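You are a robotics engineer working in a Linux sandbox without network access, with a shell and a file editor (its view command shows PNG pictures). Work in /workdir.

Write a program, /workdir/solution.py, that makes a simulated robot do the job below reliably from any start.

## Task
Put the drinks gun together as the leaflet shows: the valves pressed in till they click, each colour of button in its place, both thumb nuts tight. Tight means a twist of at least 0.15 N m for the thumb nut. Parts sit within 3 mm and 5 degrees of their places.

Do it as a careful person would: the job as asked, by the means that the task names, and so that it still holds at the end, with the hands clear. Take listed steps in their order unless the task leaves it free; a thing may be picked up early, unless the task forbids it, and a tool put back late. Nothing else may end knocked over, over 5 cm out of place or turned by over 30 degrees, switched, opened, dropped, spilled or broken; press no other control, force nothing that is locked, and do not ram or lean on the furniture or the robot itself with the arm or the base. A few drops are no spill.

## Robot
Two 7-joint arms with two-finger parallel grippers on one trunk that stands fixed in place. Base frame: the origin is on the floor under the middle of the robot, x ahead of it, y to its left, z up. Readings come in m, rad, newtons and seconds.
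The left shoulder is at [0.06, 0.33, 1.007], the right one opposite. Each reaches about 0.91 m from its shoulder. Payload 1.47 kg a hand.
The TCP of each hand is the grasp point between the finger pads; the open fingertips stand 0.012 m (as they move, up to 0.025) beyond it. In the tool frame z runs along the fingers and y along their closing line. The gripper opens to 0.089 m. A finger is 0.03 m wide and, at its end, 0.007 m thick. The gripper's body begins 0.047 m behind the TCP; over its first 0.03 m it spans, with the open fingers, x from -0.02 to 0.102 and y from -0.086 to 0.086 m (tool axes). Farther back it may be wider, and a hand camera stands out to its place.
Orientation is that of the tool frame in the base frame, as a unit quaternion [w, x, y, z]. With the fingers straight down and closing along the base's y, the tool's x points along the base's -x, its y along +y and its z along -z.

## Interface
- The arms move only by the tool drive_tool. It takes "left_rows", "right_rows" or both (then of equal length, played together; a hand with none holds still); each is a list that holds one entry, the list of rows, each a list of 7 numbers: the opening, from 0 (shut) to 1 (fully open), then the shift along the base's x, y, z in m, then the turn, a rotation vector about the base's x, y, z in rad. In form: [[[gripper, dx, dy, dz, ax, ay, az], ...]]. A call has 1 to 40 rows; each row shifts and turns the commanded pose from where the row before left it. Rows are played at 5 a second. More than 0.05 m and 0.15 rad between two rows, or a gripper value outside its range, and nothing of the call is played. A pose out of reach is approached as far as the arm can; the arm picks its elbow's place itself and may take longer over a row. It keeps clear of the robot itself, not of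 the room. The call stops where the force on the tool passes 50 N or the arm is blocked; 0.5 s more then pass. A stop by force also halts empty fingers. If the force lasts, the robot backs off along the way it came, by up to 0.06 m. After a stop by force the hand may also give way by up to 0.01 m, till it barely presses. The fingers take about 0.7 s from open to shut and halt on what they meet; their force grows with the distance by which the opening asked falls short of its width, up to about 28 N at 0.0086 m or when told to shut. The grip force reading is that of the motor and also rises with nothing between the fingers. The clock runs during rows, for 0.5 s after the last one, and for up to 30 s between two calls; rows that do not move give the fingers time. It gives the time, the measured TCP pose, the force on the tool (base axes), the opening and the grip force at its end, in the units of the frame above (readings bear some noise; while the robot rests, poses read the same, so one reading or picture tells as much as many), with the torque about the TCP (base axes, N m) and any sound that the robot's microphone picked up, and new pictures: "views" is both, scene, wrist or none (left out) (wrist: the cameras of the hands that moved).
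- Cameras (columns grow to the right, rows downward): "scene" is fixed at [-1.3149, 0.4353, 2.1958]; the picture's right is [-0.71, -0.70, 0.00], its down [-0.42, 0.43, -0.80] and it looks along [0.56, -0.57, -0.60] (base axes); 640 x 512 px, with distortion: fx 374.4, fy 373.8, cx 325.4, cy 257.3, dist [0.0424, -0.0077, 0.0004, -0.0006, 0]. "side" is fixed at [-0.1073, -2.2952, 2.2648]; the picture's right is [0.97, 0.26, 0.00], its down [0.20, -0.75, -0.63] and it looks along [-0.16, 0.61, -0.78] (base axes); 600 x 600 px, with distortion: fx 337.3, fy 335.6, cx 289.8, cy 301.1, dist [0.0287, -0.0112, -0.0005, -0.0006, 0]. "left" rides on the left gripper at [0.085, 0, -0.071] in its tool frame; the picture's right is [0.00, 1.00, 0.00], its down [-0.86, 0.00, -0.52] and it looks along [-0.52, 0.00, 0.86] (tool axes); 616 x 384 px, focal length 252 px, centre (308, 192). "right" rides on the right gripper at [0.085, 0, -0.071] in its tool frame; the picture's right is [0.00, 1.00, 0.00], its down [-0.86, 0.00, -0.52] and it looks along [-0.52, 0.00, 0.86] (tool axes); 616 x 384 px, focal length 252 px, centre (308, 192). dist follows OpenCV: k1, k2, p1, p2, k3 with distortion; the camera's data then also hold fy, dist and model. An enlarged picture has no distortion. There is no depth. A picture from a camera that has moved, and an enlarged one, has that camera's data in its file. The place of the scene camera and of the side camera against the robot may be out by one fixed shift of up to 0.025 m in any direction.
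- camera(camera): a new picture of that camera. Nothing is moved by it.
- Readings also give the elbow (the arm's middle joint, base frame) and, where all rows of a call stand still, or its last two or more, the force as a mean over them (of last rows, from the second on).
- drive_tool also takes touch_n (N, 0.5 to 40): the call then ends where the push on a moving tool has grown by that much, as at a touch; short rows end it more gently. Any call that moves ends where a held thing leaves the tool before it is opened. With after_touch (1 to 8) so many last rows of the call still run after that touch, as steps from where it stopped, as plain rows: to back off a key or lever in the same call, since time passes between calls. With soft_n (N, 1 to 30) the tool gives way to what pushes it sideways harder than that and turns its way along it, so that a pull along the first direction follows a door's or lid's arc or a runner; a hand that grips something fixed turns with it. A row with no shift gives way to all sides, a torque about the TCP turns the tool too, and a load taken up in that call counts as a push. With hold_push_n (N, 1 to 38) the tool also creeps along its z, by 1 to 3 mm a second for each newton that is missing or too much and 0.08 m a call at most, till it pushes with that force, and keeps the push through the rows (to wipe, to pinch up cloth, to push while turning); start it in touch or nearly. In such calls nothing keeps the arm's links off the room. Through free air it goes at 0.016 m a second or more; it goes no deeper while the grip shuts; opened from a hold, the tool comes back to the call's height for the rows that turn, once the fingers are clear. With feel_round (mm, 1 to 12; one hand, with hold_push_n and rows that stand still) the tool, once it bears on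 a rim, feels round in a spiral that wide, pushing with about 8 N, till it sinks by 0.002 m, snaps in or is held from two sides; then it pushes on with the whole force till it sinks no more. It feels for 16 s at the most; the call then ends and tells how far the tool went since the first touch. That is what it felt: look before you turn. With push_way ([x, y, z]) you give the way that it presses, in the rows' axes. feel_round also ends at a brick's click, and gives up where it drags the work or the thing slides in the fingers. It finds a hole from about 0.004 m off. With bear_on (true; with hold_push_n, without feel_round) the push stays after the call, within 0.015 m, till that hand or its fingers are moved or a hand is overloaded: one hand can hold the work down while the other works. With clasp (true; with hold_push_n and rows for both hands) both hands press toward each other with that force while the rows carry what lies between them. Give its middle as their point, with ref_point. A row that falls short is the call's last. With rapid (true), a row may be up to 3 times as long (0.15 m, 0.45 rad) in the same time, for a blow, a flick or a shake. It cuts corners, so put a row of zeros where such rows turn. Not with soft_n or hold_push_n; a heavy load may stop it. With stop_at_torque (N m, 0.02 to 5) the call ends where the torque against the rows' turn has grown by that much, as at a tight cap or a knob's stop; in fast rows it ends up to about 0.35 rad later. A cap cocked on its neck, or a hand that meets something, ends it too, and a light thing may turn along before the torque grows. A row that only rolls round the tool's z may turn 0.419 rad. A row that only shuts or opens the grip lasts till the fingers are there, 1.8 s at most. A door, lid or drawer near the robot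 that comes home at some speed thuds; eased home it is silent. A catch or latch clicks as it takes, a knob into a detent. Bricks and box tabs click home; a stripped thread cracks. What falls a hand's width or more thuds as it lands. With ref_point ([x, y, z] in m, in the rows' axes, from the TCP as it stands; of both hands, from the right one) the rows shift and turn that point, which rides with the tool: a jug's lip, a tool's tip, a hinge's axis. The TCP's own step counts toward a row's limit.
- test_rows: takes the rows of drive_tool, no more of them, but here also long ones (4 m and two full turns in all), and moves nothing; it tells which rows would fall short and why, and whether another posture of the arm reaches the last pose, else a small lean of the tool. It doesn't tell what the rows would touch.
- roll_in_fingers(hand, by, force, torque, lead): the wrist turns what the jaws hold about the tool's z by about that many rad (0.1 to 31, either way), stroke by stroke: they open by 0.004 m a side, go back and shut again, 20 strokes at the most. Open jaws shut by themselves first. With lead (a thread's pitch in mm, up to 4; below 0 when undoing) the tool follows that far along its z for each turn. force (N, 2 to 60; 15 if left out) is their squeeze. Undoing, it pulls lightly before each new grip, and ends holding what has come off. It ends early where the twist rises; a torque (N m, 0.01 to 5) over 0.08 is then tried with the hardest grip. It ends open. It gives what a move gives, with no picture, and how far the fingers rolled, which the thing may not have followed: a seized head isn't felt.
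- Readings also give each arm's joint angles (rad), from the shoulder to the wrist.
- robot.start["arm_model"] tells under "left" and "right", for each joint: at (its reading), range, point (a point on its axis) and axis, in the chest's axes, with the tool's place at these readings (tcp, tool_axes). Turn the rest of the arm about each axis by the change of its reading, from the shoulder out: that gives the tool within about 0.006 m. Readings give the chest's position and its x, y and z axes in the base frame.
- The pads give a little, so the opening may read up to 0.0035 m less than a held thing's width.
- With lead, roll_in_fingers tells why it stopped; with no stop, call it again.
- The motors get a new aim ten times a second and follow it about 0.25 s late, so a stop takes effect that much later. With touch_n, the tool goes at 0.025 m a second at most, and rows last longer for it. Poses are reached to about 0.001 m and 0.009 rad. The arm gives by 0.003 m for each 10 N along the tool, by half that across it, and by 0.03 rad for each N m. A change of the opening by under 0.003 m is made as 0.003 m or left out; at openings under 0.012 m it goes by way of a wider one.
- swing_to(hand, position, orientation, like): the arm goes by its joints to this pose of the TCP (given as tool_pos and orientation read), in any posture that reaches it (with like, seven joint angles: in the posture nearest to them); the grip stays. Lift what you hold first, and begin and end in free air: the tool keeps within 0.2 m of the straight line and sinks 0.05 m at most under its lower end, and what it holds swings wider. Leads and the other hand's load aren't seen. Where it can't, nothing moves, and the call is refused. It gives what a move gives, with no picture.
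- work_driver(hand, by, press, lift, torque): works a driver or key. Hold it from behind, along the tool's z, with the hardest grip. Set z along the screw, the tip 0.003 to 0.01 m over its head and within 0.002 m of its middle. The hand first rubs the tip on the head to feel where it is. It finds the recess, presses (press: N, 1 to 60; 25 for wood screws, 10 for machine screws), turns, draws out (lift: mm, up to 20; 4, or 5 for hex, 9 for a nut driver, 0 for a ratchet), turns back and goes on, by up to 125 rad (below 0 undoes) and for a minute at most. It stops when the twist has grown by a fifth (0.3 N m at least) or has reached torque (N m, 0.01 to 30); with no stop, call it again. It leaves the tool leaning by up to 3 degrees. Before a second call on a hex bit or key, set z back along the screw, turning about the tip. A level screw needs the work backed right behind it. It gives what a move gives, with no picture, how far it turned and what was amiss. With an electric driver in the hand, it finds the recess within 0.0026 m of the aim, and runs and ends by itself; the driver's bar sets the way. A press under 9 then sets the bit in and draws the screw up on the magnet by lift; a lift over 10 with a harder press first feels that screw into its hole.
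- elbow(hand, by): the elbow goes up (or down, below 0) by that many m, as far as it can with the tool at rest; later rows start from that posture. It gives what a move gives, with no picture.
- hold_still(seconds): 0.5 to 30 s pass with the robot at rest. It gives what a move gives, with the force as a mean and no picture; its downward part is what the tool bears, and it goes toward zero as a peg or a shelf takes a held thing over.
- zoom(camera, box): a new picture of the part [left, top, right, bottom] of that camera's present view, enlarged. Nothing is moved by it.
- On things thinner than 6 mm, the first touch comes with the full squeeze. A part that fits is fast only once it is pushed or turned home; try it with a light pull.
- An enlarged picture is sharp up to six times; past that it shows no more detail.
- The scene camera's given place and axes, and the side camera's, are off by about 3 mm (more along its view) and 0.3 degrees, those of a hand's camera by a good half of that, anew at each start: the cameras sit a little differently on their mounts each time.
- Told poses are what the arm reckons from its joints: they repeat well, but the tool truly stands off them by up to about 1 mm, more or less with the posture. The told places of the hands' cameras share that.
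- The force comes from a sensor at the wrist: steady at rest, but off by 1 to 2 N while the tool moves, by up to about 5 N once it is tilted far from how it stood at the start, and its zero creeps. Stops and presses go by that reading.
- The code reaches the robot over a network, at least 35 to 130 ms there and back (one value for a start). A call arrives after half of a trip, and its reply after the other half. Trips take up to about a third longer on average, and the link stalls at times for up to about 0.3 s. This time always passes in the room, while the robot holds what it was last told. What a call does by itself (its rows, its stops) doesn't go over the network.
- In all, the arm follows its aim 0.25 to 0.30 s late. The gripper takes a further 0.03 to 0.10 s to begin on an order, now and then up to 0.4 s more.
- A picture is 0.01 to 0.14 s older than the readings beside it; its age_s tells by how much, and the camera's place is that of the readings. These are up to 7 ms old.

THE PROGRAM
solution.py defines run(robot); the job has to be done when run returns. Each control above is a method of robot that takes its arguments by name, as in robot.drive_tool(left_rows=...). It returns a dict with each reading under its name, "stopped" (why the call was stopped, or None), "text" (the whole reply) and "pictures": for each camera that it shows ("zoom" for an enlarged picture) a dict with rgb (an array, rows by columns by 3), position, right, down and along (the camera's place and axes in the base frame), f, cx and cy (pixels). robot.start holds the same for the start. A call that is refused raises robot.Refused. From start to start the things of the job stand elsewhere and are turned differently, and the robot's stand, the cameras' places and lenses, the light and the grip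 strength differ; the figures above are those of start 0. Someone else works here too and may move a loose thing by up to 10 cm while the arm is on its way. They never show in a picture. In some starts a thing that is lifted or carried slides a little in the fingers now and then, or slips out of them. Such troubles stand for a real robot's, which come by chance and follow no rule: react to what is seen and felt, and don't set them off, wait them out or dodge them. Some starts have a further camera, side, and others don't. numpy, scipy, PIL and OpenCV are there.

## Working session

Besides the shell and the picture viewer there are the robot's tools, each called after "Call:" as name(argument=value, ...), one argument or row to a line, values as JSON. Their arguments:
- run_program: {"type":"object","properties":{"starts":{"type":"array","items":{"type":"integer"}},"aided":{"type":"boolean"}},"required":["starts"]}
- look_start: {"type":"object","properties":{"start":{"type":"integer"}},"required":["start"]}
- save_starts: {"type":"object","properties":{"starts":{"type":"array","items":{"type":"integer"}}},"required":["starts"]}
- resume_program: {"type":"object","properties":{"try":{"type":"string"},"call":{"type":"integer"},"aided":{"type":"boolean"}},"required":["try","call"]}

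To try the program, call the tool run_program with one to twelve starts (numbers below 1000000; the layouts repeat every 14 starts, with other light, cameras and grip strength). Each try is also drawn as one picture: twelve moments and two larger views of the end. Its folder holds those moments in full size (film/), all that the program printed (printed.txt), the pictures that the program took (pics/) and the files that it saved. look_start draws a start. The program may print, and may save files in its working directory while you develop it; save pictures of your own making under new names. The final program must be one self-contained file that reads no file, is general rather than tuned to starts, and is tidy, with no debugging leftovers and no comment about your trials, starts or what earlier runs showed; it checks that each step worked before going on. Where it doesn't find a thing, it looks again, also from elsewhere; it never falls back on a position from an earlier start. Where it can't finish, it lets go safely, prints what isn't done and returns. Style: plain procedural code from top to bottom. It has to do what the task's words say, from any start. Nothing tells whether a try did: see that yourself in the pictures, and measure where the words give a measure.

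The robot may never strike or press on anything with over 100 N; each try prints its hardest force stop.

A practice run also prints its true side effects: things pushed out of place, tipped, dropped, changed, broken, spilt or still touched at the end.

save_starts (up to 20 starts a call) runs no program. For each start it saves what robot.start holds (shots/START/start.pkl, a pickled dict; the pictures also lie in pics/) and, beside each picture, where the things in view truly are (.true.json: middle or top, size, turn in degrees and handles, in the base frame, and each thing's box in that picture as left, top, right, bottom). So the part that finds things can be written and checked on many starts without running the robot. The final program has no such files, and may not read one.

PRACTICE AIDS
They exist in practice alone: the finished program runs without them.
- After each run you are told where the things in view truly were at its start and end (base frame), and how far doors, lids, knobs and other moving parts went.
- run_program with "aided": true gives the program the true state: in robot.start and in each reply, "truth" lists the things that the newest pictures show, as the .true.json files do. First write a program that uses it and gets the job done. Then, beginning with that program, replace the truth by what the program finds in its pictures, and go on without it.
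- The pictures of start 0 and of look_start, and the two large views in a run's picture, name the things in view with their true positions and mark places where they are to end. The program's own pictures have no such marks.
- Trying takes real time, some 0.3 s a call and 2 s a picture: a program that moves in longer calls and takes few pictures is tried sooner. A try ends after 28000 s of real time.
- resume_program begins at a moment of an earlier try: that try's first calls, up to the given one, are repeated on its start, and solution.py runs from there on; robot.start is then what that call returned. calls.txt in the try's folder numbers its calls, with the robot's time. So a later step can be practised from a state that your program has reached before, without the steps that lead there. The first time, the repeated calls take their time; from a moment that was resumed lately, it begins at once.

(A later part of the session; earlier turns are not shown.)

```bash
cd /workdir && cat src/c_models.py
```

```text
# ---------------------------------------------------------------- edge models

def rectangle(half, z, count=24):
    corners = [(half[0] * a, half[1] * b, z) for a, b in ((1, 1), (1, -1), (-1, -1), (-1, 1))]
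    return np.vstack([line(a, b, count)[1:-1] for a, b in zip(corners, corners[1:] + corners[:1])])


def finger_model():
    """The edges of the fully open fingers in the tool frame."""
    edges = []
    for side in (1, -1):
        y, back = side * FULL_OPENING / 2, side * (FULL_OPENING / 2 + 7.5 * MM)
        edges += [line([-0.011, y, 0.011], [0.011, y, 0.011], 30),
                  line([-0.01435, y, 0.008], [-0.01435, y, -0.02], 30),
                  line([0.01435, y, 0.008], [0.01435, y, -0.02], 20),
                  line([0.015, back, 0.006], [0.015, back, -0.018], 20)]
    return np.vstack(edges)


def work_model():
    """The edges of the gun, as far as it is built, that show from above."""
    built = [kind for kind, _ in state["built"]]
    plates = [kind for kind in built if kind in PLATES]
    if plates:
        edges = [rectangle(PLATE_HALF, SEAT_HEIGHTS[plates[-1]] + part_height(plates[-1]), 12)]
        edges += [circle(x, y, STUD_HEIGHT - 0.3 * MM, 2.8 * MM, 40) for x, y, _ in STUDS if "nut" not in built]
    else:
        edges = [rectangle(PLATE_HALF + 0.5 * MM, 0.0)]
    for index, (x, y, _) in enumerate(BORES):
        kind = "button" if index < built.count("button") else "valve" if index < built.count("valve") else None
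        if kind:
            radius, _, top = STACKS[kind][-1] + [0, 0, SEAT_HEIGHTS[kind]]
            edges += [circle(x, y, top, radius - MM, 24), circle(x, y, top - MM, radius, 24)]
        else:
            edges += [circle(x, y, 0.0, 8.2 * MM, 24), circle(x, y, -MM, 7.2 * MM, 24)]
    return np.vstack(edges)


def plate_model(name):
    """The top edges of a plate, from the middle of its underside."""
    top, radius = PLATES[name]["thickness"], PLATES[name]["hole"]
    return np.vstack([circle(x, y, top, radius, 24) for x, y, _ in BORES]
                     + [circle(x, y, top, 3.8 * MM, 14) for x, y, _ in STUDS] + [rectangle(PLATE_HALF, top)])


def sight_lines(points, eye, length, step):
    return points[:, None] + unit(eye - points)[:, None] * np.arange(0.7 * MM, length, step)[:, None]


def round_model(kind, eye, place, axes):
    """The edges of a round part that can be seen from eye."""
    stack = STACKS[kind]
    eye = (eye - place) @ axes
    edges = [circle(0, 0, z, radius) for radius, z in [*RINGS[kind], (stack[-1, 0] - MM, stack[-1, 2])]]
    for radius, bottom, top in stack:
        rim = top - MM if top - bottom > 3 * MM else top
        edges += [circle(0, 0, rim, radius, 48), circle(0, 0, bottom, radius)]
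        off_axis = np.hypot(eye[0], eye[1])
        count = int((rim - bottom) * off_axis / np.linalg.norm(eye) / (0.7 * MM))
        if count > 1 and off_axis > radius:
            for side in (1, -1):
                foot = radius * heading(np.arctan2(eye[1], eye[0]) + side * np.arccos(radius / off_axis))
                edges.append(line(foot + bottom * UP, foot + rim * UP, count))
    edges = np.vstack(edges)
    sight = sight_lines(edges[:, :3], eye, 0.035, 0.7 * MM)
    hidden = np.zeros(len(edges), bool)
    for radius, bottom, top in stack:
        inside = np.hypot(sight[..., 0], sight[..., 1]) < radius - 0.2 * MM
        hidden |= (inside & (sight[..., 2] > bottom) & (sight[..., 2] < top - MM)).any(axis=1)
    return moved(edges[~hidden], place, axes)


def part_model(kind, eye, place, axes):
    return moved(plate_model(kind), place, axes) if kind in PLATES else round_model(kind, eye, place, axes)


def part_height(kind):
    return PLATES[kind]["thickness"] if kind in PLATES else STACKS[kind][-1, 2]


def part_points(kind):
    """Points on a part's outline, in its own frame."""
    if kind in PLATES:
        points = np.vstack([rectangle(PLATE_HALF * share, 0.0) for share in (1.0, 0.6, 0.2)])[:, :3]
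        return points + (np.abs(points[:, :1]) < 0.038) * PLATES[kind]["feet"] * UP
    return np.vstack([circle(0, 0, z, radius, 16) for radius, *ends in STACKS[kind] for z in ends])[:, :3]


def fingertip(opening):
    """How far the fingertips stand beyond the TCP: the fingers swing on 55 mm links."""
    return np.sqrt(0.055 ** 2 - (opening / 2 - 0.0089) ** 2) - 0.030


def corner_pose(point, yaw, tilt, opening, roll=0.0):
    """The tool's pose with the middle between the pads' lowest corners at point."""
    axes = leaning(yaw, tilt, roll)
    return point - axes @ [-0.015 if tilt >= 0 else 0.015, 0, fingertip(opening)], axes


def behind_fingers(pic, points):
    sight = (sight_lines(points, pic["eye"], 0.3, 2 * MM) - pic["tcp"]) @ pic["tool"]
    out = np.abs(sight[..., 1]) - pic["opening"] / 2
    back = fingertip(pic["opening"]) - sight[..., 2]
    thickness = np.interp(back, [0, 0.006, 0.03, 0.06], [0.009, 0.014, 0.018, 0.05])
    return ((out > -0.6 * MM) & (out < thickness) & (np.abs(sight[..., 0]) < 0.016) & (back > -MM)).any(axis=1)


def in_view(pic, model):
    """The part of a model that is in the picture and not behind the fingers."""
    pixels = project(pic, model[:, :3])
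    inside = ((pixels > 3) & (pixels < np.array(pic["rgb"].shape[1::-1]) - 3)).all(axis=1)
    return model[inside & ~behind_fingers(pic, model[:, :3])]


# ---------------------------------------------------------------- finding things

def plan_view(pic, z, cell=0.8 * MM, reach=0.4):
    """The picture laid out on the level z: a map of colours and the base x, y of its corner."""
    height, width = pic["rgb"].shape[:2]
    below = on_level(pic, (width / 2, height / 2), z)[:2]
    frame = [on_level(pic, (u, v), z)[:2] for u in (0, width) for v in (0, height)]
    low = np.maximum(np.min(frame, axis=0), below - reach)
    high = np.minimum(np.max(frame, axis=0), below + reach)
    xs, ys = np.meshgrid(np.arange(low[0], high[0], cell), np.arange(low[1], high[1], cell))
    pixels = project(pic, np.dstack([xs, ys, np.full(xs.shape, z)])).astype(np.float32)
    return {"rgb": cv2.remap(pic["rgb"], pixels, None, cv2.INTER_LINEAR), "corner": low, "cell": cell, "z": z}


def ring_map(view, radius):
    """For each place of a plan view, how well a circle of this radius is drawn round it."""
    if "lines" not in view:
        tensor = edge_tensor(view["rgb"], 1.0)
        energy = tensor[..., 0] + tensor[..., 2] + np.float32(1e-6)
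        weight = np.sqrt(energy) / (np.sqrt(energy) + 1) / energy
        view["lines"] = (tensor[..., 0] - tensor[..., 2]) * weight, 2 * tensor[..., 1] * weight
    r = radius / view["cell"]
    y, x = np.mgrid[-int(r) - 3:int(r) + 4, -int(r) - 3:int(r) + 4]
    band = np.exp(-0.5 * ((np.hypot(x, y) - r) / 0.8) ** 2)
    band /= band.sum()
    angle = 2 * np.arctan2(y, x)
    return (cv2.filter2D(view["lines"][0], -1, (band * np.cos(angle)).astype(np.float32))
            + cv2.filter2D(view["lines"][1], -1, (band * np.sin(angle)).astype(np.float32)))


def peaks(view, score, least, most=150):
    rows, columns = np.nonzero((score == maximum_filter(score, 9)) & (score > least))
    order = np.argsort(-score[rows, columns])[:most]
    places = view["corner"] + view["cell"] * np.column_stack([columns, rows])[order]
    return np.column_stack([places, np.full(len(places), view["z"])]), score[rows, columns][order]


def hole_patterns(pic, z, radius):
    """Places and yaws, best first, at which the six-hole pattern shows on the level z."""
    view = plan_view(pic, z)
    rings = ring_map(view, radius)
    seeds, _ = peaks(view, rings, 0.15)
    rings = cv2.dilate(rings, np.ones((3, 3), np.uint8))
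    yaws = np.radians(np.arange(0, 360, 2.0))
    turns = Rotation.from_rotvec(yaws[:, None] * UP).as_matrix().transpose(0, 2, 1)
    found = []
    for seed in seeds:
        holes = seed + (BORES - BORES[2]) @ turns
        values = sample(rings, (holes[..., :2] - view["corner"]) / view["cell"])
        values = 0.5 * values.mean(axis=1) + 0.5 * np.sort(values, axis=1)[:, 1]
        best = np.argmax(values)
        found.append((float(values[best]), holes[best].mean(axis=0), yaws[best]))
    return sorted((f for f in found if f[0] > 0.2), key=lambda f: -f[0])[:6]


def greyed(pic):
    """The picture's colours with the table's grey as (1, 1, 1)."""
    if "greyed" not in pic:
        pixels = pic["rgb"][::4, ::4].reshape(-1, 3)
        top = pixels.max(axis=1)
        dull = pixels[(top - pixels.min(axis=1) < 0.25 * top) & (top > 0.6 * np.median(top)) & (top < 245)]
        pic["greyed"] = pic["rgb"] / (np.median(dull if len(dull) > 50 else pixels, axis=0) + 1)
    return pic["greyed"]


def colours_at(pic, points):
    return sample(greyed(pic), project(pic, points))


def likeness(pic, name):
    """For each pixel, from 0 to 1, how well it has the colour of the part of this name."""
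    if ("like", name) not in pic:
        middle, spread, palest, deepest, bright = TINTS[name]
        hue, saturation, value = cv2.split(cv2.cvtColor(cv2.GaussianBlur(greyed(pic), (0, 0), 1.2), cv2.COLOR_RGB2HSV))
        fitting = (np.abs(wrap(hue - middle, 360)) <= spread) & (saturation >= palest) & (saturation <= deepest)
        pic["like", name] = fitting * np.clip(2 * value / bright - 1, 0, 1)
    return pic["like", name]


def novelty(pic, before):
    """For each pixel, from 0 to 1, how far it differs from an earlier picture taken from the same place."""
    now, old = (np.log(cv2.GaussianBlur(greyed(each), (0, 0), 1.0) + 0.15) for each in (pic, before))
    rows, columns = np.indices(now.shape[:2])
    old = sample(old, project(before, on_level(pic, np.dstack([columns, rows]), table_height())))
    near = np.ones((5, 5), np.uint8)
    return np.clip(np.maximum(now - cv2.dilate(old, near), cv2.erode(old, near) - now).max(axis=2) / 0.15, 0, 1)


def disc(place, radius):
    return np.vstack([circle(*place, share * radius, 20)[:, :3] for share in (0.35, 0.6, 0.8, 1.0)])


def colour_name(pic, points):
    hue, saturation, value = cv2.cvtColor(np.float32([colours_at(pic, points)]), cv2.COLOR_RGB2HSV)[0].T
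    vivid = saturation >= np.median(saturation)
    if np.median(saturation[vivid]) < 0.27:
        return "white" if np.percentile(value, 70) > 1.12 else "grey"
    mean_hue = np.degrees(np.angle(np.exp(1j * np.radians(hue[vivid])).mean())) % 360
    return ("red", "orange", "yellow", "green", "blue", "red")[np.searchsorted([10, 32, 75, 180, 290], mean_hue)]


def colour_of(pic, kind, place):
    """The colour of an upright round part's top."""
    radius, _, top = STACKS[kind][-1]
    return colour_name(pic, disc(place + top * UP, radius - 1.5 * MM))


def evenness(pic, kind, place):
    """The share of the rim of an upright round part's top that is of one colour."""
    radius, _, top = STACKS[kind][-1]
    rim = colours_at(pic, circle(*(place + top * UP), radius - 1.3 * MM, 40)[:, :3])
    usual = np.median(rim, axis=0)
    return np.mean(np.linalg.norm(rim - usual, axis=1) < 0.22 * np.linalg.norm(usual))


def label_yaw(pic, place, near):
    """Which way is up on a button's label: of the two readings, the one nearer to this yaw."""
    grid = np.mgrid[-26:27, -26:27].reshape(2, -1).T * 0.25 * MM
    grid = grid[np.hypot(*grid.T) < 6.5 * MM]
    shade = colours_at(pic, place + np.column_stack([grid, np.full(len(grid), part_height("button"))])).sum(axis=1)
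    ink = np.abs(shade - np.median(shade[np.hypot(*grid.T) > 5.5 * MM]))
    ink = (ink - 0.25 * ink.max()).clip(0)
    along = np.angle(ink @ (grid[:, 0] + 1j * grid[:, 1]) ** 2) / 2
    return near + wrap(along + np.pi / 2 - near, np.pi)


def middle_of(kind, place, axes):
    return place + axes[:, 2] * part_height(kind) / 2


def fit_part(pics, kind, place, axes, freedoms, step=0.5 * MM, polished=4):
    """Fit a part's edges near a pose. Gives the new pose and the edges' support."""
    views = [(pic, in_view(pic, part_model(kind, pic["eye"], place, axes))) for pic in pics]
    if min(len(model) for _, model in views) < 30:
        return (place, axes), 0.0
    middle = middle_of(kind, place, axes)
    shift, rotation, support = fit_edges(views, middle, freedoms, step, polished)
    return (middle + shift + rotation @ (place - middle), rotation @ axes), support


def kind_of(name):
    return "button" if name.endswith("button") else name


def match_part(pics, name, start, freedoms, **options):
    """Fit a part near a pose. Gives the new pose and how well the edges and the colour agree with it."""
    kind = kind_of(name)
    (place, axes), support = fit_part(pics, kind, *start, freedoms, **options)
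    if kind in STACKS:
        inner = middle_of(kind, place, axes) + 0.6 * (part_points(kind) - UP * part_height(kind) / 2) @ axes.T
        support *= min(1.0, 0.5 + 0.7 * np.mean([sample(likeness(pic, name), project(pic, inner)) for pic in pics]))
    return (place, axes), support


def level_slides(limit):
    return [slide(axis, limit) for axis in np.eye(3)[:2]]


def in_kit_area(place, margin=0.0):
    x, y, _ = (place - state["gun"][0]) @ state["gun"][1]
    return -0.31 < x < 0.11 + margin and abs(y) < 0.33 + margin


def racks_in(pic):
    """The blue valve rack, as a block, if all of it shows."""
    view = plan_view(pic, table_height() + REST_HEIGHT)
    red, _, blue = cv2.GaussianBlur(view["rgb"], (0, 0), 1.0).transpose(2, 0, 1)
    outlines = cv2.findContours(np.uint8(blue > 1.45 * red + 4), cv2.RETR_EXTERNAL, cv2.CHAIN_APPROX_SIMPLE)[0]
    racks = []
    for middle, size, angle in map(cv2.minAreaRect, outlines):
        place, half = view["corner"] + view["cell"] * np.array(middle), view["cell"] * np.array(size) / 2
        if min(half) > 0.025 and max(half) < 0.08:
            racks.append(block(place, np.radians(angle), half, view["z"]))
    return racks


def plates_in(pic):
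    found = []
    for kind, plate in PLATES.items():
        level = table_height() + REST_HEIGHT
        for _, place, yaw in hole_patterns(pic, level + plate["thickness"], plate["hole"])[:2]:
            start = np.append(place[:2], level), about_z(yaw)
            freedoms = level_slides(2 * MM) + [slide(UP, 6 * MM), spin(UP, 0.04)]
            fitted, support = fit_part([pic], kind, *start, freedoms, step=1.2 * MM)
            if support > 0.6 and in_kit_area(place):
                found.append({"kind": kind, "name": kind, "pose": fitted, "support": support})
    return found


def round_parts_in(pic):
    """The valves, buttons and nuts that stand upright on the table or in the rack."""
    found = []
    for kind, stack in STACKS.items():
        level = table_height() + (VALVE_IN_RACK if kind == "valve" else 0.0)
        view = plan_view(pic, level + stack[-1, 2] - MM)
        for place in peaks(view, ring_map(view, stack[-1, 0] - 0.3 * MM), 0.18, 24)[0]:
            place[2] = level
            colour = colour_of(pic, kind, place)
            if colour not in PART_COLOURS[kind] or not in_kit_area(place):
                continue
            (place, axes), support = fit_part([pic], kind, place, np.eye(3), level_slides(1.5 * MM))
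            if support < 0.53 or evenness(pic, kind, place) < 0.6:
                continue
            if kind == "button":
                axes = about_z(label_yaw(pic, place, yaw_of(state["gun"][1])))
            name = f"{colour} button" if kind == "button" else kind
            found.append({"kind": kind, "name": name, "pose": (place, axes), "support": support})
    return found
```

```bash
cd /workdir && cat src/d_motion.py src/e_plan.py
```

```text
# ---------------------------------------------------------------- moving and looking

def call(control, **arguments):
    try:
        reply = getattr(state["robot"], control)(**arguments)
    except state["robot"].Refused as refusal:
        raise Trouble(f"{control} was refused: {refusal}") from refusal
    if "left_tool_pos" in reply:
        state["reading"] = reply
    trace(control, arguments, reply)  #DEV
    return reply


def reading(hand, name):
    return np.array(state["reading"][f"{hand}_{name}"])


def pose(hand):
    axes = Rotation.from_quat(np.roll(reading(hand, "orientation"), -1)).as_matrix()
    return reading(hand, "tool_pos") - state["sag"][hand] * UP, axes


def row(hand, shift=(0, 0, 0), rotation=(0, 0, 0)):
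    return [float(v) for v in (np.clip(state["jaws"][hand] / FULL_OPENING, 0, 1), *shift, *rotation)]


def rows_through(hand, poses, pace, turn_pace=0.12):
    rows = []
    for (p0, a0), (p1, a1) in zip([state["aim"][hand]] + list(poses), poses):
        rotation = Rotation.from_matrix(a1 @ a0.T).as_rotvec()
        count = int(max(1, np.ceil(np.linalg.norm(p1 - p0) / pace), np.ceil(np.linalg.norm(rotation) / turn_pace)))
        rows += [row(hand, (p1 - p0) / count, rotation / count)] * count
    return rows


def play(hand, rows, **options):
    """Play rows and keep count of the commanded pose, which is finer than the motors' steps."""
    track = [state["aim"][hand]]
    reply = call("drive_tool", **{f"{hand}_rows": [rows]}, **options)
    for step in np.repeat(np.array(rows) / 10, 10, axis=0):
        track.append((track[-1][0] + step[1:4], turn(step[4:]) @ track[-1][1]))
    place, axes = pose(hand)
    if "on the row's line" in reply["text"]:
        track.append(min(track, key=lambda p: np.linalg.norm(p[0] - place) + 0.01 * np.linalg.norm(p[1] - axes)))
    elif reply["stopped"] or "out of reach" in reply["text"]:
        track.append((place, axes))
    state["aim"][hand] = track[-1]
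    if state["held"] and "left the tool" in (reply["stopped"] or ""):
        raise Trouble("the part slipped out of the fingers")
    return reply


def go(hand, *poses, pace=0.04, settle=0, **options):
    """Move through poses. Gives why the move was stopped, or None."""
    rows = rows_through(hand, poses, pace) + [row(hand)] * settle
    for first in range(0, len(rows), 40):
        stopped = play(hand, rows[first:first + 40], **options)["stopped"]
        if stopped:
            return stopped
    return None


def move(hand, *poses, **options):
    """Move through free air."""
    stopped = go(hand, *poses, **options)
    if "left the tool" in (stopped or ""):
        stopped = go(hand, poses[-1], **options)
    if stopped or np.linalg.norm(pose(hand)[0] - poses[-1][0]) > 8 * MM:
        raise Trouble(f"the {hand} hand did not get where it was sent ({stopped or 'out of reach'})")


def settle_at(hand, target):
    """Go to a pose in free air and correct what the motors' coarse steps leave over."""
    move(hand, target, pace=0.01, settle=1)
    miss = (target[0] - pose(hand)[0]) * [1, 1, 0]
    if np.linalg.norm(miss) > 0.7 * MM:
        play(hand, [row(hand, 0.6 * miss), row(hand)])


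def lift(hand, height, pace=0.01):
    move(hand, raised(state["aim"][hand], height), pace=pace)


def feel_down(hand, depth, touch=3.0, pace=1.5 * MM):
    """Sink straight down till the hand touches something. Gives whether it did."""
    state["rest_force"][hand] = reading(hand, "contact_force")
    return bool(go(hand, raised(state["aim"][hand], -depth), pace=pace, touch_n=touch))


def wiggle(hand):
    """Circle and twist a little, so that what the hand bears on can slip off an edge into its hole."""
    place, axes = state["aim"][hand]
    circuit = [(place + 1.3 * MM * heading(angle), about_z(0.012 * np.sin(1.5 * angle)) @ axes)
               for angle in np.arange(16) * np.pi / 4]
    go(hand, *circuit, (place, axes), settle=2)


def set_jaws(hand, opening):
    state["jaws"][hand] = opening
    play(hand, [row(hand)])
    return float(reading(hand, "opening"))


def give(hand):
    """How the tool's pose yields to a force and a torque on it, as a 6 x 6 matrix."""
    model = state["arm_model"][hand]
    axes, origin, joints = np.array(state["reading"]["chest axes"]).T, np.zeros(3), []
    for point, axis, start, angle in zip(model["point"], model["axis"], model["at"], reading(hand, "joint angles")):
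        point, axis = axes @ point + origin, axes @ unit(np.array(axis))
        joints.append((point, axis))
        step = turn(axis * (angle - start))
        axes, origin = step @ axes, step @ (origin - point) + point
    tcp = axes @ model["tcp"] + origin
    jacobian = np.array([[*np.cross(axis, tcp - point), *axis] for point, axis in joints]).T
    matrix = jacobian / JOINT_STIFFNESS @ jacobian.T
    tool = pose(hand)[1]
    matrix[:3, :3] += tool * TOOL_GIVE @ tool.T
    return matrix


def force(hand):
    return reading(hand, "contact_force") - state["rest_force"][hand]


def bear_down(hand, push):
    """Lean on what the hand touches with this force, straight down. Gives the reply."""
    step = give(hand)[:, :3] @ (force(hand) - push * UP)
    return play(hand, [row(hand, step[:3] / 2, step[3:] / 2)] * 2 + [row(hand)] * 2)


def look(hand, point=None, span=None):
    """A picture from a hand; with a point, enlarged so that it is about span high there."""
    if point is None:
        raw = call("camera", camera=hand)["pictures"][hand]
    else:
        place, axes = pose(hand)
        seen = CAMERA_AXES @ ((point - place) @ axes - state["mount"][hand])
        centre, f = state["lens"][hand]
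        half = centre * np.clip(f * span / (2 * centre[1] * max(seen[2], 0.02)), 1 / 6, 1)
        middle = np.clip(centre + f * seen[:2] / max(seen[2], 0.02), half, 2 * centre - half)
        box = [float(v) for v in (*(middle - half), *(middle + half))]
        raw = call("zoom", camera=hand, box=box)["pictures"]["zoom"]
    pic = prepared(raw, hand)
    pic.update(hand=hand, opening=float(reading(hand, "opening")))
    keep(pic)  #DEV
    return pic


def calibrate_camera(hand):
    """Find how the camera sits on its mount from the outline of the open fingers."""
    pic = look(hand, pose(hand)[0], 0.075)
    shift, _, support = fit_edges([(pic, moved(finger_model(), pic["tcp"], pic["tool"]))], pic["tcp"],
                                  [slide(axis, 6 * MM) for axis in pic["tool"].T], step=0.8 * MM)
    if support > 0.55:
        state["mount"][hand] = state["mount"][hand] - shift @ pic["tool"]
        state["calibrated"].add(hand)
    log("mount", hand, state["mount"][hand] / MM, support)  #DEV


def begin(robot):
    state.clear()
    state.update(robot=robot, reading=robot.start, arm_model=robot.start["arm_model"], calibrated=set(),
                 rest_force={}, aim={}, jaws={}, told_mount={}, mount={}, lens={}, shoulder={},
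                 working=None, held=None, gun=None, seen_from=None, built=[], loose=[], fixtures={},
                 zeroed={}, first_views={}, wanted=[], mishaps=[], sag=dict.fromkeys(HANDS, 0.0))
    for hand in HANDS:
        raw = robot.start["pictures"][hand]
        axes = np.array([raw["right"], raw["down"], raw["along"]]).T @ CAMERA_AXES
        state["told_mount"][hand] = state["mount"][hand] = (raw["position"] - pose(hand)[0]) @ axes
        state["lens"][hand] = np.array([raw["cx"], raw["cy"]]), raw["f"]
        state["jaws"][hand], state["aim"][hand] = FULL_OPENING, pose(hand)
        state["shoulder"][hand] = robot.start["chest position"] + (
            np.array(robot.start["arm_model"][hand]["point"][0]) @ robot.start["chest axes"])


# ---------------------------------------------------------------- room and reach

def hand_points(opening):
    """Points on the hand's outline, in the tool frame."""
    tip, points = fingertip(opening), []
    outline = [(x, 0.0) for x in np.arange(-15, 16, 3.0)]
    outline += [(way * (15 + 2 * (back > 40)), back) for way in (-1, 1) for back in np.arange(3, 88, 4.0)]
    for x, back in outline:
        thickness = np.interp(back, [0, 6, 30, 45, 55, 76, 90], [7.5, 12, 16, 34, 45, 45, 35])
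        points += [(x * MM, side * (opening / 2 + out * MM), tip - back * MM)
                   for side in (1, -1) for out in (0, thickness / 2, thickness)]
    points += [(x, y, z) for x in np.linspace(-0.02, 0.102, 9) for y in (-0.035, 0, 0.035) for z in (-0.047, -0.1)]
    points += [(x, y, z) for x, z in ((22 * MM, -0.033), (-22 * MM, -0.033), (-0.056, -0.08), (-0.056, -0.098))
               for y in (-0.018, 0, 0.018)]
    rings = [circle(0, 0, z, radius, 16)[:, :3] for radius, z in ((0.04, -0.085), (0.05, -0.13), (0.052, -0.19))]
    return np.vstack([points] + rings)


def pad_points(opening):
    """Points on the edges of the two pads, in the tool frame."""
    points = hand_points(opening)
    return points[(np.abs(points[:, 1]) < opening / 2 + 0.1 * MM) & (points[:, 2] > -0.01)]


def load_points():
    """Points on the held part's outline, in the tool frame."""
    place, axes = state["held"]["in_hand"]
    return place + part_points(state["held"]["kind"]) @ axes.T


def block(place, yaw, half, top, radius=0.0, bottom=0.0):
    """An obstacle: a level box with its upright edges rounded by radius."""
    return [place[0], place[1], yaw, half[0], half[1], radius, bottom, top]


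def part_blocks(kind, place, axes):
    """A part in any pose as a few blocks."""
    if kind in PLATES:
        pieces = 1 if axes[2, 2] > 0.999 else 6
        half = np.append(PLATE_HALF / [pieces, pieces / 2 if pieces > 1 else 1], part_height(kind) / 2)
        middles = itertools.product(*[np.arange(h - whole, whole, 2 * h) for h, whole in zip(half, PLATE_HALF)], half[2:])
        extent = np.abs(about_z(-yaw_of(axes)) @ axes) @ half
        return [block(middle, yaw_of(axes), extent, middle[2] + extent[2], 0, middle[2] - extent[2])
                for middle in place + np.array(list(middles)) @ axes.T]
    axis, blocks = axes[:, 2], []
    lean, rise = np.hypot(*axis[:2]), abs(axis[2])
    for radius, bottom, top in STACKS[kind]:
        middle, half = place + axis * (bottom + top) / 2, (top - bottom) / 2
        extent = half * rise + radius * lean
        blocks.append(block(middle, np.arctan2(axis[1], axis[0]), (half * lean, radius * (1 - rise)),
                            middle[2] + extent, radius * rise, middle[2] - extent))
    return blocks


def obstacles(without=None):
    """The table with all that is known to stand on it, but for one loose part."""
    if state["gun"] is None:
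        return np.array([block((0, 0), 0, (9, 9), USUAL_TABLE_HEIGHT + 0.12)])
    (_, _, level), axes = state["gun"]
    blocks = [block((0, 0), 0, (9, 9), table_height())] + sum(state["fixtures"].values(), [])
    blocks += [block(on_gun([x, y, 0]), yaw_of(axes), half, level + top, 0, level + bottom)
               for x, y, *half, top, bottom in GUN_BLOCKS]
    blocks += [block(stud, 0, (0, 0), level + STUD_HEIGHT, 3 * MM, level) for stud in on_gun(STUDS)]
    for kind, seat in state["built"]:
        blocks += part_blocks(kind, on_gun(seat), axes)
    for part in state["loose"]:
        if part is not without:
            blocks += part_blocks(part["kind"], *part["pose"])
    return np.array(blocks)


def solid(blocks):
    """The same blocks with no space under them, as they are met from above."""
    return blocks * [1, 1, 1, 1, 1, 1, 0, 1]


def surroundings():
    """What stands round the kit is not mapped, so the hands had better stay high there."""
    return np.array([block(on_gun([x, y, 0]), yaw_of(state["gun"][1]), (0.3, 0.3), table_height() + 0.08)
                     for x, y in ((0.1, 0.57), (0.1, -0.57), (0.4, 0))])


def gaps(points, blocks):
    """How far each point is from each block; below zero inside it."""
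    x, y, yaw, half_x, half_y, radius, bottom, top = blocks.T
    dx, dy = points[..., :1] - x, points[..., 1:2] - y
    along = np.abs(dx * np.cos(yaw) + dy * np.sin(yaw)) - half_x
    across = np.abs(dy * np.cos(yaw) - dx * np.sin(yaw)) - half_y
    beside = np.hypot(along.clip(0), across.clip(0)) + np.maximum(along, across).clip(None, 0) - radius
    above = np.maximum(points[..., 2:] - top, bottom - points[..., 2:])
    return np.hypot(beside.clip(0), above.clip(0)) + np.maximum(beside, above).clip(None, 0)


def room(points, target, blocks):
    """The least gap between the blocks and points that ride with the tool."""
    return gaps(target[0] + points @ target[1].T, blocks).min()


def bearing(hand, place):
    offset = place - state["shoulder"][hand]
    return np.arctan2(offset[1], offset[0])


def reach_cost(hand, target):
    """How awkward a pose is for an arm: stretched, folded or twisted. Infinite if out of reach."""
    wrist = target[0] - 0.247 * target[1][:, 2] - state["shoulder"][hand]
    along = wrist @ target[1][:, 2]
    distance = np.hypot(along, np.sqrt(wrist @ wrist - along ** 2) - 0.076)
    twist = wrap(yaw_of(target[1]) - bearing(hand, target[0]))
    most = 2.5 - 1.5 * np.hypot(*target[1][:2, 2])
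    if not 0.13 < distance < 0.637 or abs(twist) > most:
        return np.inf
    return max(0, (distance - 0.61) / 0.02, (0.2 - distance) / 0.03) ** 2 + 1.8 * (twist / most) ** 2


def crowding(points, target, blocks):
    """The cost of a pose that is tight for room, off the mapped area or has failed before; infinite if blocked."""
    placed = target[0] + points @ target[1].T
    gap = gaps(placed, blocks).min()
    if gap < 0.5 * MM:
        return np.inf
    sideways = gaps(placed, blocks + [0, 0, 0, 0, 0, 0, 0, -MM]).min()
    outside = np.clip(-gaps(placed, surroundings()).min() / (3 * MM), 0, 8)
    failed = sum(np.linalg.norm(target[0] - place) < 0.008 and np.linalg.norm(target[1] - axes) < 0.25
                 for place, axes in state["mishaps"])
    return max(0, 2.5 - gap / (2 * MM)) ** 2 + 12 * max(0, 2 - sideways / MM) + outside + 15 * failed


def pose_cost(hand, target, points, blocks):
    """How awkward it is to come straight down to a pose; infinite if it can't be done."""
    cost = max(reach_cost(hand, target), reach_cost(hand, raised(target, 0.05)))
    return cost + crowding(points, target, solid(blocks)) if np.isfinite(cost) else cost


def reachable(hand, poses):
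    reply = call("test_rows", **{f"{hand}_rows": [rows_through(hand, poses, 0.2, 0.6)]})
    return "every row is in reach" in reply["text"]


def between(a, b, share):
    return a[0] + share * (b[0] - a[0]), turn(share * Rotation.from_matrix(b[1] @ a[1].T).as_rotvec()) @ a[1]


def steps_along(path):
    return (between(a, b, share) for a, b in zip(path, path[1:]) for share in
            np.linspace(0, 1, 3 + int(np.linalg.norm(b[0] - a[0]) / 0.012 + np.linalg.norm(b[1] - a[1]) / 0.2)))


def swing(hand, target):
    """Go by the joints to a pose, with the elbow up and the wrist in the middle of its range."""
    like = EASY_POSTURE.copy()
    like[0] = bearing(hand, target[0]) * state["arm_model"][hand]["axis"][0][2]
    call("swing_to", hand=hand, position=[float(v) for v in target[0]], like=[float(v) for v in like],
         orientation=[float(v) for v in np.roll(Rotation.from_matrix(target[1]).as_quat(), 1)])
    state["aim"][hand] = pose(hand)


def cramped(hand):
    """Whether the arm has wound a joint, other than the elbow, up to its end."""
    (low, high), angles = np.array(state["arm_model"][hand]["range"]).T, reading(hand, "joint angles")
    return np.delete(np.minimum(angles - low, high - angles), 3).min() < 0.08


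def travel(hand, goal):
    """Go to a pose by the lowest simple path on which the hand and its load clear everything.

    If the arm can't follow it, or ends up cramped, it swings there from above in an easy posture.
    """
    start, blocks, held = state["aim"][hand], obstacles(), state["held"]
    if state["gun"] is not None:
        blocks = np.vstack([blocks, surroundings()])
    points = hand_points(state["jaws"][hand])
    if held:
        points = np.vstack([hand_points(held["width"]), load_points()])
    needed = min(18 * MM, 0.9 * room(points, start, blocks), 0.9 * room(points, goal, blocks))

    def via(share, level):
        place, axes = between(start, goal, share)
        return np.append(place[:2], level), axes

    low = max(start[0][2], goal[0][2])
    high = max(low, blocks[:, -1].max() + 0.085)
    paths = [[goal]] + [[via(share, low), goal] for share in (0.7, 0.4, 0.0)]
    paths += [[via(a, level), via(b, level), goal] for level in (low, (low + high) / 2, high)
              for a, b in ((0.3, 0.7), (0.0, 0.7), (0.3, 1.0), (0.0, 1.0))]
    for path in paths:
        if all(room(points, step, blocks) >= needed for step in steps_along([start] + path)):
            break
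    pace = 0.03 if held else 0.04
    if reachable(hand, path):
        if go(hand, *path, pace=pace, settle=2):
            raise Trouble(f"the {hand} hand met something on its way")
        if not cramped(hand) and np.linalg.norm(pose(hand)[0] - goal[0]) < 8 * MM:
            return
    go(hand, raised(pose(hand), high + 0.04 - pose(hand)[0][2]), pace=pace)
    swing(hand, via(1.0, high + 0.04))
    move(hand, goal, pace=pace, settle=2)


def park(hand):
    """Take a hand up and back beside the trunk."""
    state["jaws"][hand] = FULL_OPENING
    shoulder, (place, axes) = state["shoulder"][hand], state["aim"][hand]
    if place[2] < shoulder[2] - 0.05:
        go(hand, (np.append(place[:2], shoulder[2] - 0.05), axes))
    swing(hand, (shoulder + [0.3, 0.15 * shoulder[1], 0.03], leaning(0, 0.5)))


def use(hand):
    """One hand works at a time; the other one waits out of its way."""
    if state["working"] not in (None, hand):
        park(state["working"])
    state["working"] = hand
```

```bash
cd /workdir && cat src/f_search.py src/g_handle.py
```

```text
# ---------------------------------------------------------------- looking round

def look_down(point, height, yaw, hand=None):
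    """Bring a camera with open fingers over a point, so that it looks straight down. Gives the hand."""
    options = []
    for candidate, back, swivel, higher in itertools.product([hand] if hand else HANDS, (0.05, 0.09, 0.14),
                                                             (0, 0.4, -0.4), (0, 0.04, 0.08)):
        axes = leaning(yaw + swivel, 0.54 + (back - 0.05) / height)
        target = point - back * heading(yaw + swivel) + (height + higher) * UP - axes @ CAMERA_PLACE, axes
        cost = 30 * back + 5 * abs(swivel) + 15 * higher + 3 * (candidate != state["working"])
        cost += reach_cost(candidate, target)
        if np.isfinite(cost) and (state["gun"] is None or room(hand_points(FULL_OPENING), target, obstacles()) > 0.015):
            options.append((cost, candidate, target))
    for _, hand, target in sorted(options, key=lambda option: option[0])[:16:3]:
        use(hand)
        state["jaws"][hand] = FULL_OPENING
        try:
            travel(hand, target)
        except Trouble:
            continue
        if hand not in state["calibrated"]:
            calibrate_camera(hand)
        return hand
    raise Trouble("a place to look at is out of reach")


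def gun_at(place, yaw):
    """Take a near look at a hole pattern. Gives the gun's pose if that is what it is."""
    yaw = wrap(yaw - np.arctan2(place[1], place[0]), np.pi) + np.arctan2(place[1], place[0])
    hand = look_down(place, 0.22, yaw)
    pic = look(hand, place, 0.22)
    model = in_view(pic, moved(work_model(), place, about_z(yaw)))
    shift, rotation, support = fit_edges([(pic, model)], place, [slide(axis, 9 * MM) for axis in np.eye(3)]
                                         + [spin(UP, 0.05)], step=1.2 * MM)
    place, axes = place + shift, rotation @ about_z(yaw)
    ends = [np.median(colours_at(pic, disc(place + way * 0.085 * axes[:, 0], 0.01))) for way in (-1, 1)]
    log("gun_at", place / MM, np.degrees(yaw_of(axes)), support, np.array(ends))  #DEV
    if support < 0.55 or min(ends) > 0.8:
        return None
    return place, axes @ about_z(np.pi * np.argmin(ends))


def find_gun():
    """Search the space before the robot for the gun's six bores, first where the hands point."""
    middle = pose("left")[0] + pose("right")[0]
    ahead = np.arctan2(middle[1], middle[0])
    for hand in HANDS:
        park(hand)
    for swivel, distance in itertools.product((0, 0.5, -0.5, 1.0, -1.0), (0.68, 0.5)):
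        point = distance * heading(ahead + swivel) + (USUAL_TABLE_HEIGHT + GUN_HEIGHT) * UP
        pic = look(look_down(point, 0.27, ahead + swivel))
        patterns = hole_patterns(pic, point[2], 7.8 * MM)
        log("patterns", [(round(s, 2), np.round(p, 3)) for s, p, _ in patterns])  #DEV
        for _, place, yaw in [pattern for pattern in patterns if pattern[0] > 0.4][:2]:
            state["gun"] = gun_at(place, yaw)
            if state["gun"] is not None:
                return
    raise Trouble("the gun was not found")


def feel_handle(hand):
    """Touch the gun's handle with the shut fingertips. Gives how much higher it is felt than it was thought."""
    target = corner_pose(on_gun(HANDLE_TOP), yaw_of(state["gun"][1]), 0.66, 0.0)
    state["jaws"][hand] = 0.0
    travel(hand, raised(target, 0.06))
    move(hand, raised(target, 9 * MM), settle=1)
    touched = feel_down(hand, 18 * MM)
    error = pose(hand)[0][2] - target[0][2] - 0.4 * MM
    state["zeroed"][hand] = reading(hand, "joint angles")[0]
    log("gun height", hand, state["gun"][0][2] / MM, error / MM, state["sag"][hand] / MM)  #DEV
    lift(hand, 0.05, pace=0.025)
    if not touched or error > 7 * MM:
        raise Trouble("the gun's handle is not where it was seen")
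    return error


def swung_round(hand):
    """Whether an arm is due to be zeroed: the heights that it reads shift a little when its shoulder swings round."""
    return hand not in state["zeroed"] or abs(wrap(reading(hand, "joint angles")[0] - state["zeroed"][hand])) > 1.3


def inspect_gun(hand, yaw):
    """Measure the gun's place anew, for it has some play in its stand. Gives the picture."""
    place, axes = state["gun"]
    look_down(place + 0.025 * heading(yaw), 0.19, yaw, hand)
    if swung_round(hand):
        with contextlib.suppress(Trouble):
            error = feel_handle(hand)
            state["sag"][hand], state["aim"][hand] = state["sag"][hand] + error, raised(state["aim"][hand], -error)
        look_down(place + 0.025 * heading(yaw), 0.19, yaw, hand)
        state["zeroed"][hand] = reading(hand, "joint angles")[0]
    pic = look(hand, place, 0.15)
    freedoms = level_slides(4 * MM) + [spin(UP, 0.02)] * all(kind == "valve" for kind, _ in state["built"])
    shift, rotation, support = fit_edges([(pic, in_view(pic, moved(work_model(), place, axes)))], place, freedoms)
    log("gun", shift / MM, yaw_of(rotation), support, (place + shift) / MM)  #DEV
    if support > 0.4:
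        state["gun"], state["seen_from"] = (place + shift, rotation @ axes), (hand, yaw)
    return pic


def come_to(hand, goal, opening, yaw):
    """Travel with the empty hand, and once more by way of the gun if the arm turns out due to be zeroed."""
    state["jaws"][hand] = opening
    travel(hand, goal)
    if swung_round(hand):
        with contextlib.suppress(Trouble):
            inspect_gun(hand, yaw)
        state["jaws"][hand] = opening
        travel(hand, goal)


def look_over(views):
    """Pictures of the table from some viewpoints, each with the first one that was taken from there."""
    pairs = []
    for view in views:
        x, y, height, aim, span = view
        first = state["first_views"].get(view, {})
        try:
            hand = look_down(on_gun([x, y, -GUN_HEIGHT]), height, yaw_of(state["gun"][1]), first.get("hand"))
        except Trouble:
            continue
        pic = look(hand, on_gun([x, aim, -GUN_HEIGHT]), span)
        pairs.append((pic, state["first_views"].setdefault(view, pic)))
    return pairs


def known_parts():
    """The kind and pose of each part that is known to be loose or built in."""
    return ([(part["kind"], *part["pose"]) for part in state["loose"]]
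            + [(kind, on_gun(seat), state["gun"][1]) for kind, seat in state["built"]])


def missing(name):
    return state["wanted"].count(name) > sum(part["name"] == name for part in state["loose"])


def note_laid_out(part):
    """Add a part of the kit as it is laid out to the loose ones, with the rest that it lies on."""
    kind, (place, axes), fixtures = part["kind"], part["pose"], state["fixtures"]
    state["fixtures"] = {}
    taken = gaps(place[None], solid(obstacles()[1:])).min() < 4 * MM
    state["fixtures"] = fixtures
    in_rack = "rack" in fixtures and gaps(place[None], np.array(fixtures["rack"])).min() < 0
    if taken or not missing(part["name"]) or (in_rack and kind != "valve"):
        return
    if kind in PLATES:
        place[2] = table_height() + REST_HEIGHT
        fixtures[kind] = [block(place + axes @ [x, 0, 0], yaw_of(axes), half, table_height() + top)
                          for x, *half, top in REST_BLOCKS]
    elif "rack" in fixtures and not in_rack:
        place[2] = table_height()
    state["loose"].append(part)


def survey_kit():
    """Find the parts as they are laid out on both sides of the gun."""
    pics = [pic for pic, _ in look_over(USUAL_VIEWS) if pic["eye"][2] > table_height() + 0.28]
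    racks = [rack for pic in pics for rack in racks_in(pic)]
    if racks:
        state["fixtures"]["rack"] = [max(racks, key=lambda rack: rack[3] * rack[4])]
    found = [part for pic in pics for part in plates_in(pic) + round_parts_in(pic)]
    for part in sorted(found, key=lambda part: (part["kind"] not in PLATES, -part["support"])):
        note_laid_out(part)
    log("loose", *[f"{p['name'][:6]}{np.round(p['pose'][0] / MM)}{p['support']:.2f}" for p in state["loose"]])  #DEV


# ---------------------------------------------------------------- taking and placing

def grip_pose(kind, place, yaw, tilt, shift=0.0, roll=0.0, higher=0.0):
    """The tool's pose for holding an upright part whose foot is at place."""
    grip = GRIPS[kind]
    corner = place + (grip["height"] + higher) * UP + (shift - grip["behind"]) * heading(yaw)
    return corner_pose(corner, yaw, tilt, grip["width"], roll)


def pick_pose(part, angle, style):
    """The tool's pose for taking a part as it lies, turned by angle from the part's own yaw."""
    (place, axes), (offset, tool) = part["pose"], grip_pose(part["kind"], np.zeros(3), angle, *style)
    return place + axes @ offset, axes @ tool


def plans_for(part, seats, hand):
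    """The ways for a hand to take a part and to put it on one of the seats, each with its cost.

    A plate close to the gun is taken off its middle or with the hand rolled away, one that lies flat higher up.
    """
    kind, blocks = part["kind"], obstacles(part)
    taking, leaving = hand_points(GRIPS[kind]["take"]), hand_points(GRIPS[kind]["release"])
    turns, shifts, rolls, heights = np.radians(np.arange(-180, 180, 15)), [0], [0], [0]
    if kind in PLATES:
        turns, shifts, rolls = (0, np.pi), (0, -0.01, 0.01), (0, -0.08, 0.08, -0.16, 0.16, -0.24, 0.24)
        heights = [0, 1.3 * MM - GRIPS[kind]["height"]]
    for style in itertools.product((0.45, 0.55, 0.65, 0.75), shifts, rolls, heights):
        tilt, shift, roll, higher = style
        if kind in PLATES and GRIPS[kind]["height"] + higher + PLATE_HALF[1] * abs(roll) > part_height(kind) - 3.5 * MM:
            continue
        base = ((tilt - 0.65) / 0.14) ** 2 + 250 * abs(shift) + 30 * abs(roll) + 2000 * higher
        base += 4 * (hand != state["working"])
        picks = [pick_pose(part, angle, style) for angle in turns]
        pick_costs = [pose_cost(hand, pick, taking, blocks) for pick in picks]
        for seat, end_turn in itertools.product(seats, turns) if np.isfinite(min(pick_costs)) else ():
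            foot = on_gun(seat) + (ENTRIES[kind]["deepest"] + 0.04 * abs(roll)) * UP
            yaw = yaw_of(state["gun"][1]) + end_turn
            end = grip_pose(kind, foot, yaw, *style)
            end_cost = pose_cost(hand, end, leaving, blocks)
            if kind == "nut":
                end_cost += reach_cost(hand, grip_pose(kind, foot, yaw - NUT_STROKE, tilt))
            for pick, pick_cost, pick_turn in zip(picks, pick_costs, turns):
                straight = kind in PLATES or (kind == "button" and pick_turn == end_turn)
                cost = base + pick_cost + end_cost + 0.2 * abs(pick_turn - end_turn)
                cost += 7 * (kind == "button" and not straight)
                if np.isfinite(cost):
                    yield {"cost": cost, "hand": hand, "seat": seat, "style": style, "tilt": tilt, "pick": pick,
                           "pick_turn": pick_turn, "pick_cost": pick_cost, "end": end, "yaw": yaw, "straight": straight}


def best_plan(part, seats):
    """The easiest way to take a part straight to one of the seats, or None."""
    if part["pose"][1][2, 2] < (0.7 if part["kind"] in PLATES else 0.999):
        return None
    plans = sorted((plan for hand in HANDS for plan in plans_for(part, seats, hand)), key=lambda plan: plan["cost"])
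    if not plans:
        return None
    hand = plans[0]["hand"]
    use(hand)
    for plan in [plan for plan in plans if plan["hand"] == hand and plan["cost"] < plans[0]["cost"] + 6][:24:3]:
        pick, end = plan["pick"], plan["end"]
        if reachable(hand, [raised(pick, 0.1), pick, raised(pick, 0.1), raised(end, 0.05), end]):
            return plan
    return plans[0]


def measure_loose(hand, part):
    """Measure a part from close above, where the hand now is. Gives whether it shows there."""
    kind, (place, axes) = part["kind"], part["pose"]
    pic = look(hand, middle_of(kind, place, axes), 0.16 if kind in PLATES else 0.06)
    freedoms = level_slides(6 * MM) + [spin(UP, 0.06)] if kind in PLATES else level_slides(9 * MM)
    fitted, support = match_part([pic], part["name"], part["pose"], freedoms, step=(0.8 if kind in PLATES else 0.5) * MM)
    log("measure", part["name"], (fitted[0] - place) / MM, fitted[0] / MM, support)  #DEV
    if support < (0.5 if kind in PLATES else 0.27):
        return False
    if kind == "button" and axes[2, 2] > 0.999:
        fitted = fitted[0], about_z(label_yaw(pic, fitted[0], yaw_of(axes)))
    part["pose"] = fitted
    return True


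def grasp(hand, part, approach, width, slack=3 * MM, in_hand=None):
    """Follow the approach till the open jaws are round a part, and shut them."""
    state["mishaps"].append(approach[-1])
    if go(hand, *approach[1:], pace=5 * MM, touch_n=5):
        raise Trouble("the fingers met something on their way to it")
    shut = set_jaws(hand, 0.0) + MM
    if shut < 6 * MM or abs(shut - width) > slack:
        raise Trouble("the fingers did not shut on it")
    state["mishaps"].pop()
    state["loose"] = [other for other in state["loose"] if other is not part]
    place, axes = pose(hand)
    in_hand = in_hand or ((part["pose"][0] - place) @ axes, axes.T @ part["pose"][1])
    state["held"] = dict(part, in_hand=in_hand, width=max(width, shut))


def take(part, plan):
    hand, kind, yaw = plan["hand"], part["kind"], yaw_of(part["pose"][1])
    come_to(hand, raised(plan["pick"], 0.075 if kind in PLATES else 0.04), GRIPS[kind]["take"], plan["yaw"])
    if not measure_loose(hand, part):
        raise Trouble("it is no longer where it was seen")
    label_turn = (yaw_of(part["pose"][1]) - yaw) * (kind == "button")
    target = pick_pose(part, plan["pick_turn"] - label_turn, plan["style"])
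    move(hand, raised(target, 0.04), settle=1)
    grasp(hand, part, [raised(target, 0.04), target], GRIPS[kind]["width"])
    move(hand, raised(target, 0.012), raised(target, 0.04), pace=7 * MM)


def holding(hand):
    return bool(state["held"]) and state["jaws"][hand] == 0 and reading(hand, "opening") > 5 * MM


def held_pose(hand):
    (place, axes), (offset, turned) = pose(hand), state["held"]["in_hand"]
    return place + axes @ offset, axes @ turned


def measure_held(hand):
    """See how the part now sits between the pads: it can slide along them and pitch."""
    if not holding(hand):
        raise Trouble("the part slipped out of the fingers")
    kind, (place, axes), start = state["held"]["kind"], pose(hand), held_pose(hand)
    ahead, side = start[1].T[:2] if kind in PLATES else (heading(yaw_of(axes)), axes[:, 1])
    pic = look(hand, start[0] + part_height(kind) * UP, 0.15 if kind in PLATES else 0.05)
    if kind in PLATES:
        fitted, support = fit_part([pic], kind, *start, [slide(ahead, 8 * MM), slide(side, 0.8 * MM), slide(UP, 3 * MM),
                                                       spin(side, 0.1)], step=0.8 * MM)
        fitted, support = fit_part([pic], kind, *fitted, [slide(side, MM), slide(UP, MM), spin(ahead, 0.1), spin(UP, 0.01)])
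    else:
        fitted, support = fit_part([pic], kind, *start, [slide(ahead, 7 * MM), slide(side, MM)])
        pitched, better = fit_part([pic], kind, *fitted, [slide(ahead, 5 * MM), spin(side, 0.25)])
        log("  pitched", (pitched[0] - start[0]) @ ahead / MM, Rotation.from_matrix(pitched[1] @ start[1].T).as_rotvec() @ side, better)  #DEV
        if better > support + 0.04:
            fitted, support = pitched, better
    log("held", np.array([ahead, side, UP]) @ (fitted[0] - start[0]) / MM, np.array([ahead, side, UP]) @ Rotation.from_matrix(fitted[1] @ start[1].T).as_rotvec() / MM, support)  #DEV
    if support > 0.3:
        state["held"]["in_hand"] = (fitted[0] - place) @ axes, axes.T @ fitted[1]


def seat_pose(plan):
    """The tool's pose that has the held part upright on its seat."""
    offset, turned = state["held"]["in_hand"]
    axes = plan["end"][1]
    axes = Rotation.align_vectors([UP], [axes @ turned[:, 2]])[0].as_matrix() @ axes
    if plan["straight"]:
        askew = wrap(yaw_of(state["gun"][1]) - yaw_of(axes @ turned), np.pi)
        axes = about_z(np.clip(askew, -0.12, 0.12)) @ axes
    return on_gun(plan["seat"]) - axes @ offset, axes


def work_in(hand, kind, level):
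    """Sink the held part toward its seat, pushing harder where it sticks. Gives the height left over it."""
    entry = ENTRIES[kind]
    feel_down(hand, pose(hand)[0][2] - level - entry["deepest"])
    for push in entry["pushes"]:
        left = pose(hand)[0][2] - level
        log("left", push, left / MM)  #DEV
        if left < entry["deepest"] + 2 * MM or (push > 8 and left > entry["rim"] - 1.2 * MM):
            break
        bear_down(hand, push)
        if kind in PLATES:
            wiggle(hand)
            if force(hand)[2] < push - 1:
                rest = pose(hand)[0][2] - level - entry["deepest"]
                go(hand, raised(state["aim"][hand], -rest), pace=1.5 * MM, touch_n=3)
    left = pose(hand)[0][2] - level
    if force(hand)[2] > 2.5:
        bear_down(hand, 0)
    return left


def insert(plan):
    """Work the held part into its seat, a little aside if it lands on the rim. Gives the height left over the seat."""
    hand, kind = plan["hand"], state["held"]["kind"]
    entry = ENTRIES[kind]
    travel(hand, raised(seat_pose(plan), obstacles()[:, -1].max() + 0.015 - on_gun(plan["seat"])[2]))
    for again, aside in enumerate(np.array([(0, 0), (0, 0), (1.5, 0), (-1.5, 0), (0, 1.3), (0, -1.3)]) * MM):
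        measure_held(hand)
        place, axes = seat_pose(plan)
        place = place + about_z(plan["yaw"]) @ np.append(aside, 0)
        settle_at(hand, raised((place, axes), entry["rim"] + 5 * MM))
        left = work_in(hand, kind, place[2])
        log("in", left / MM, (pose(hand)[0] - place) / MM)  #DEV
        if left < entry["will do" if again else "well in"] and holding(hand):
            return left
        move(hand, raised(pose(hand), entry["rim"] + 8 * MM - left), pace=6 * MM, settle=1)
    raise Trouble("it would not go into its place")


def release(hand):
    set_jaws(hand, GRIPS[state["held"]["kind"]]["release"])
    state["held"] = None
```

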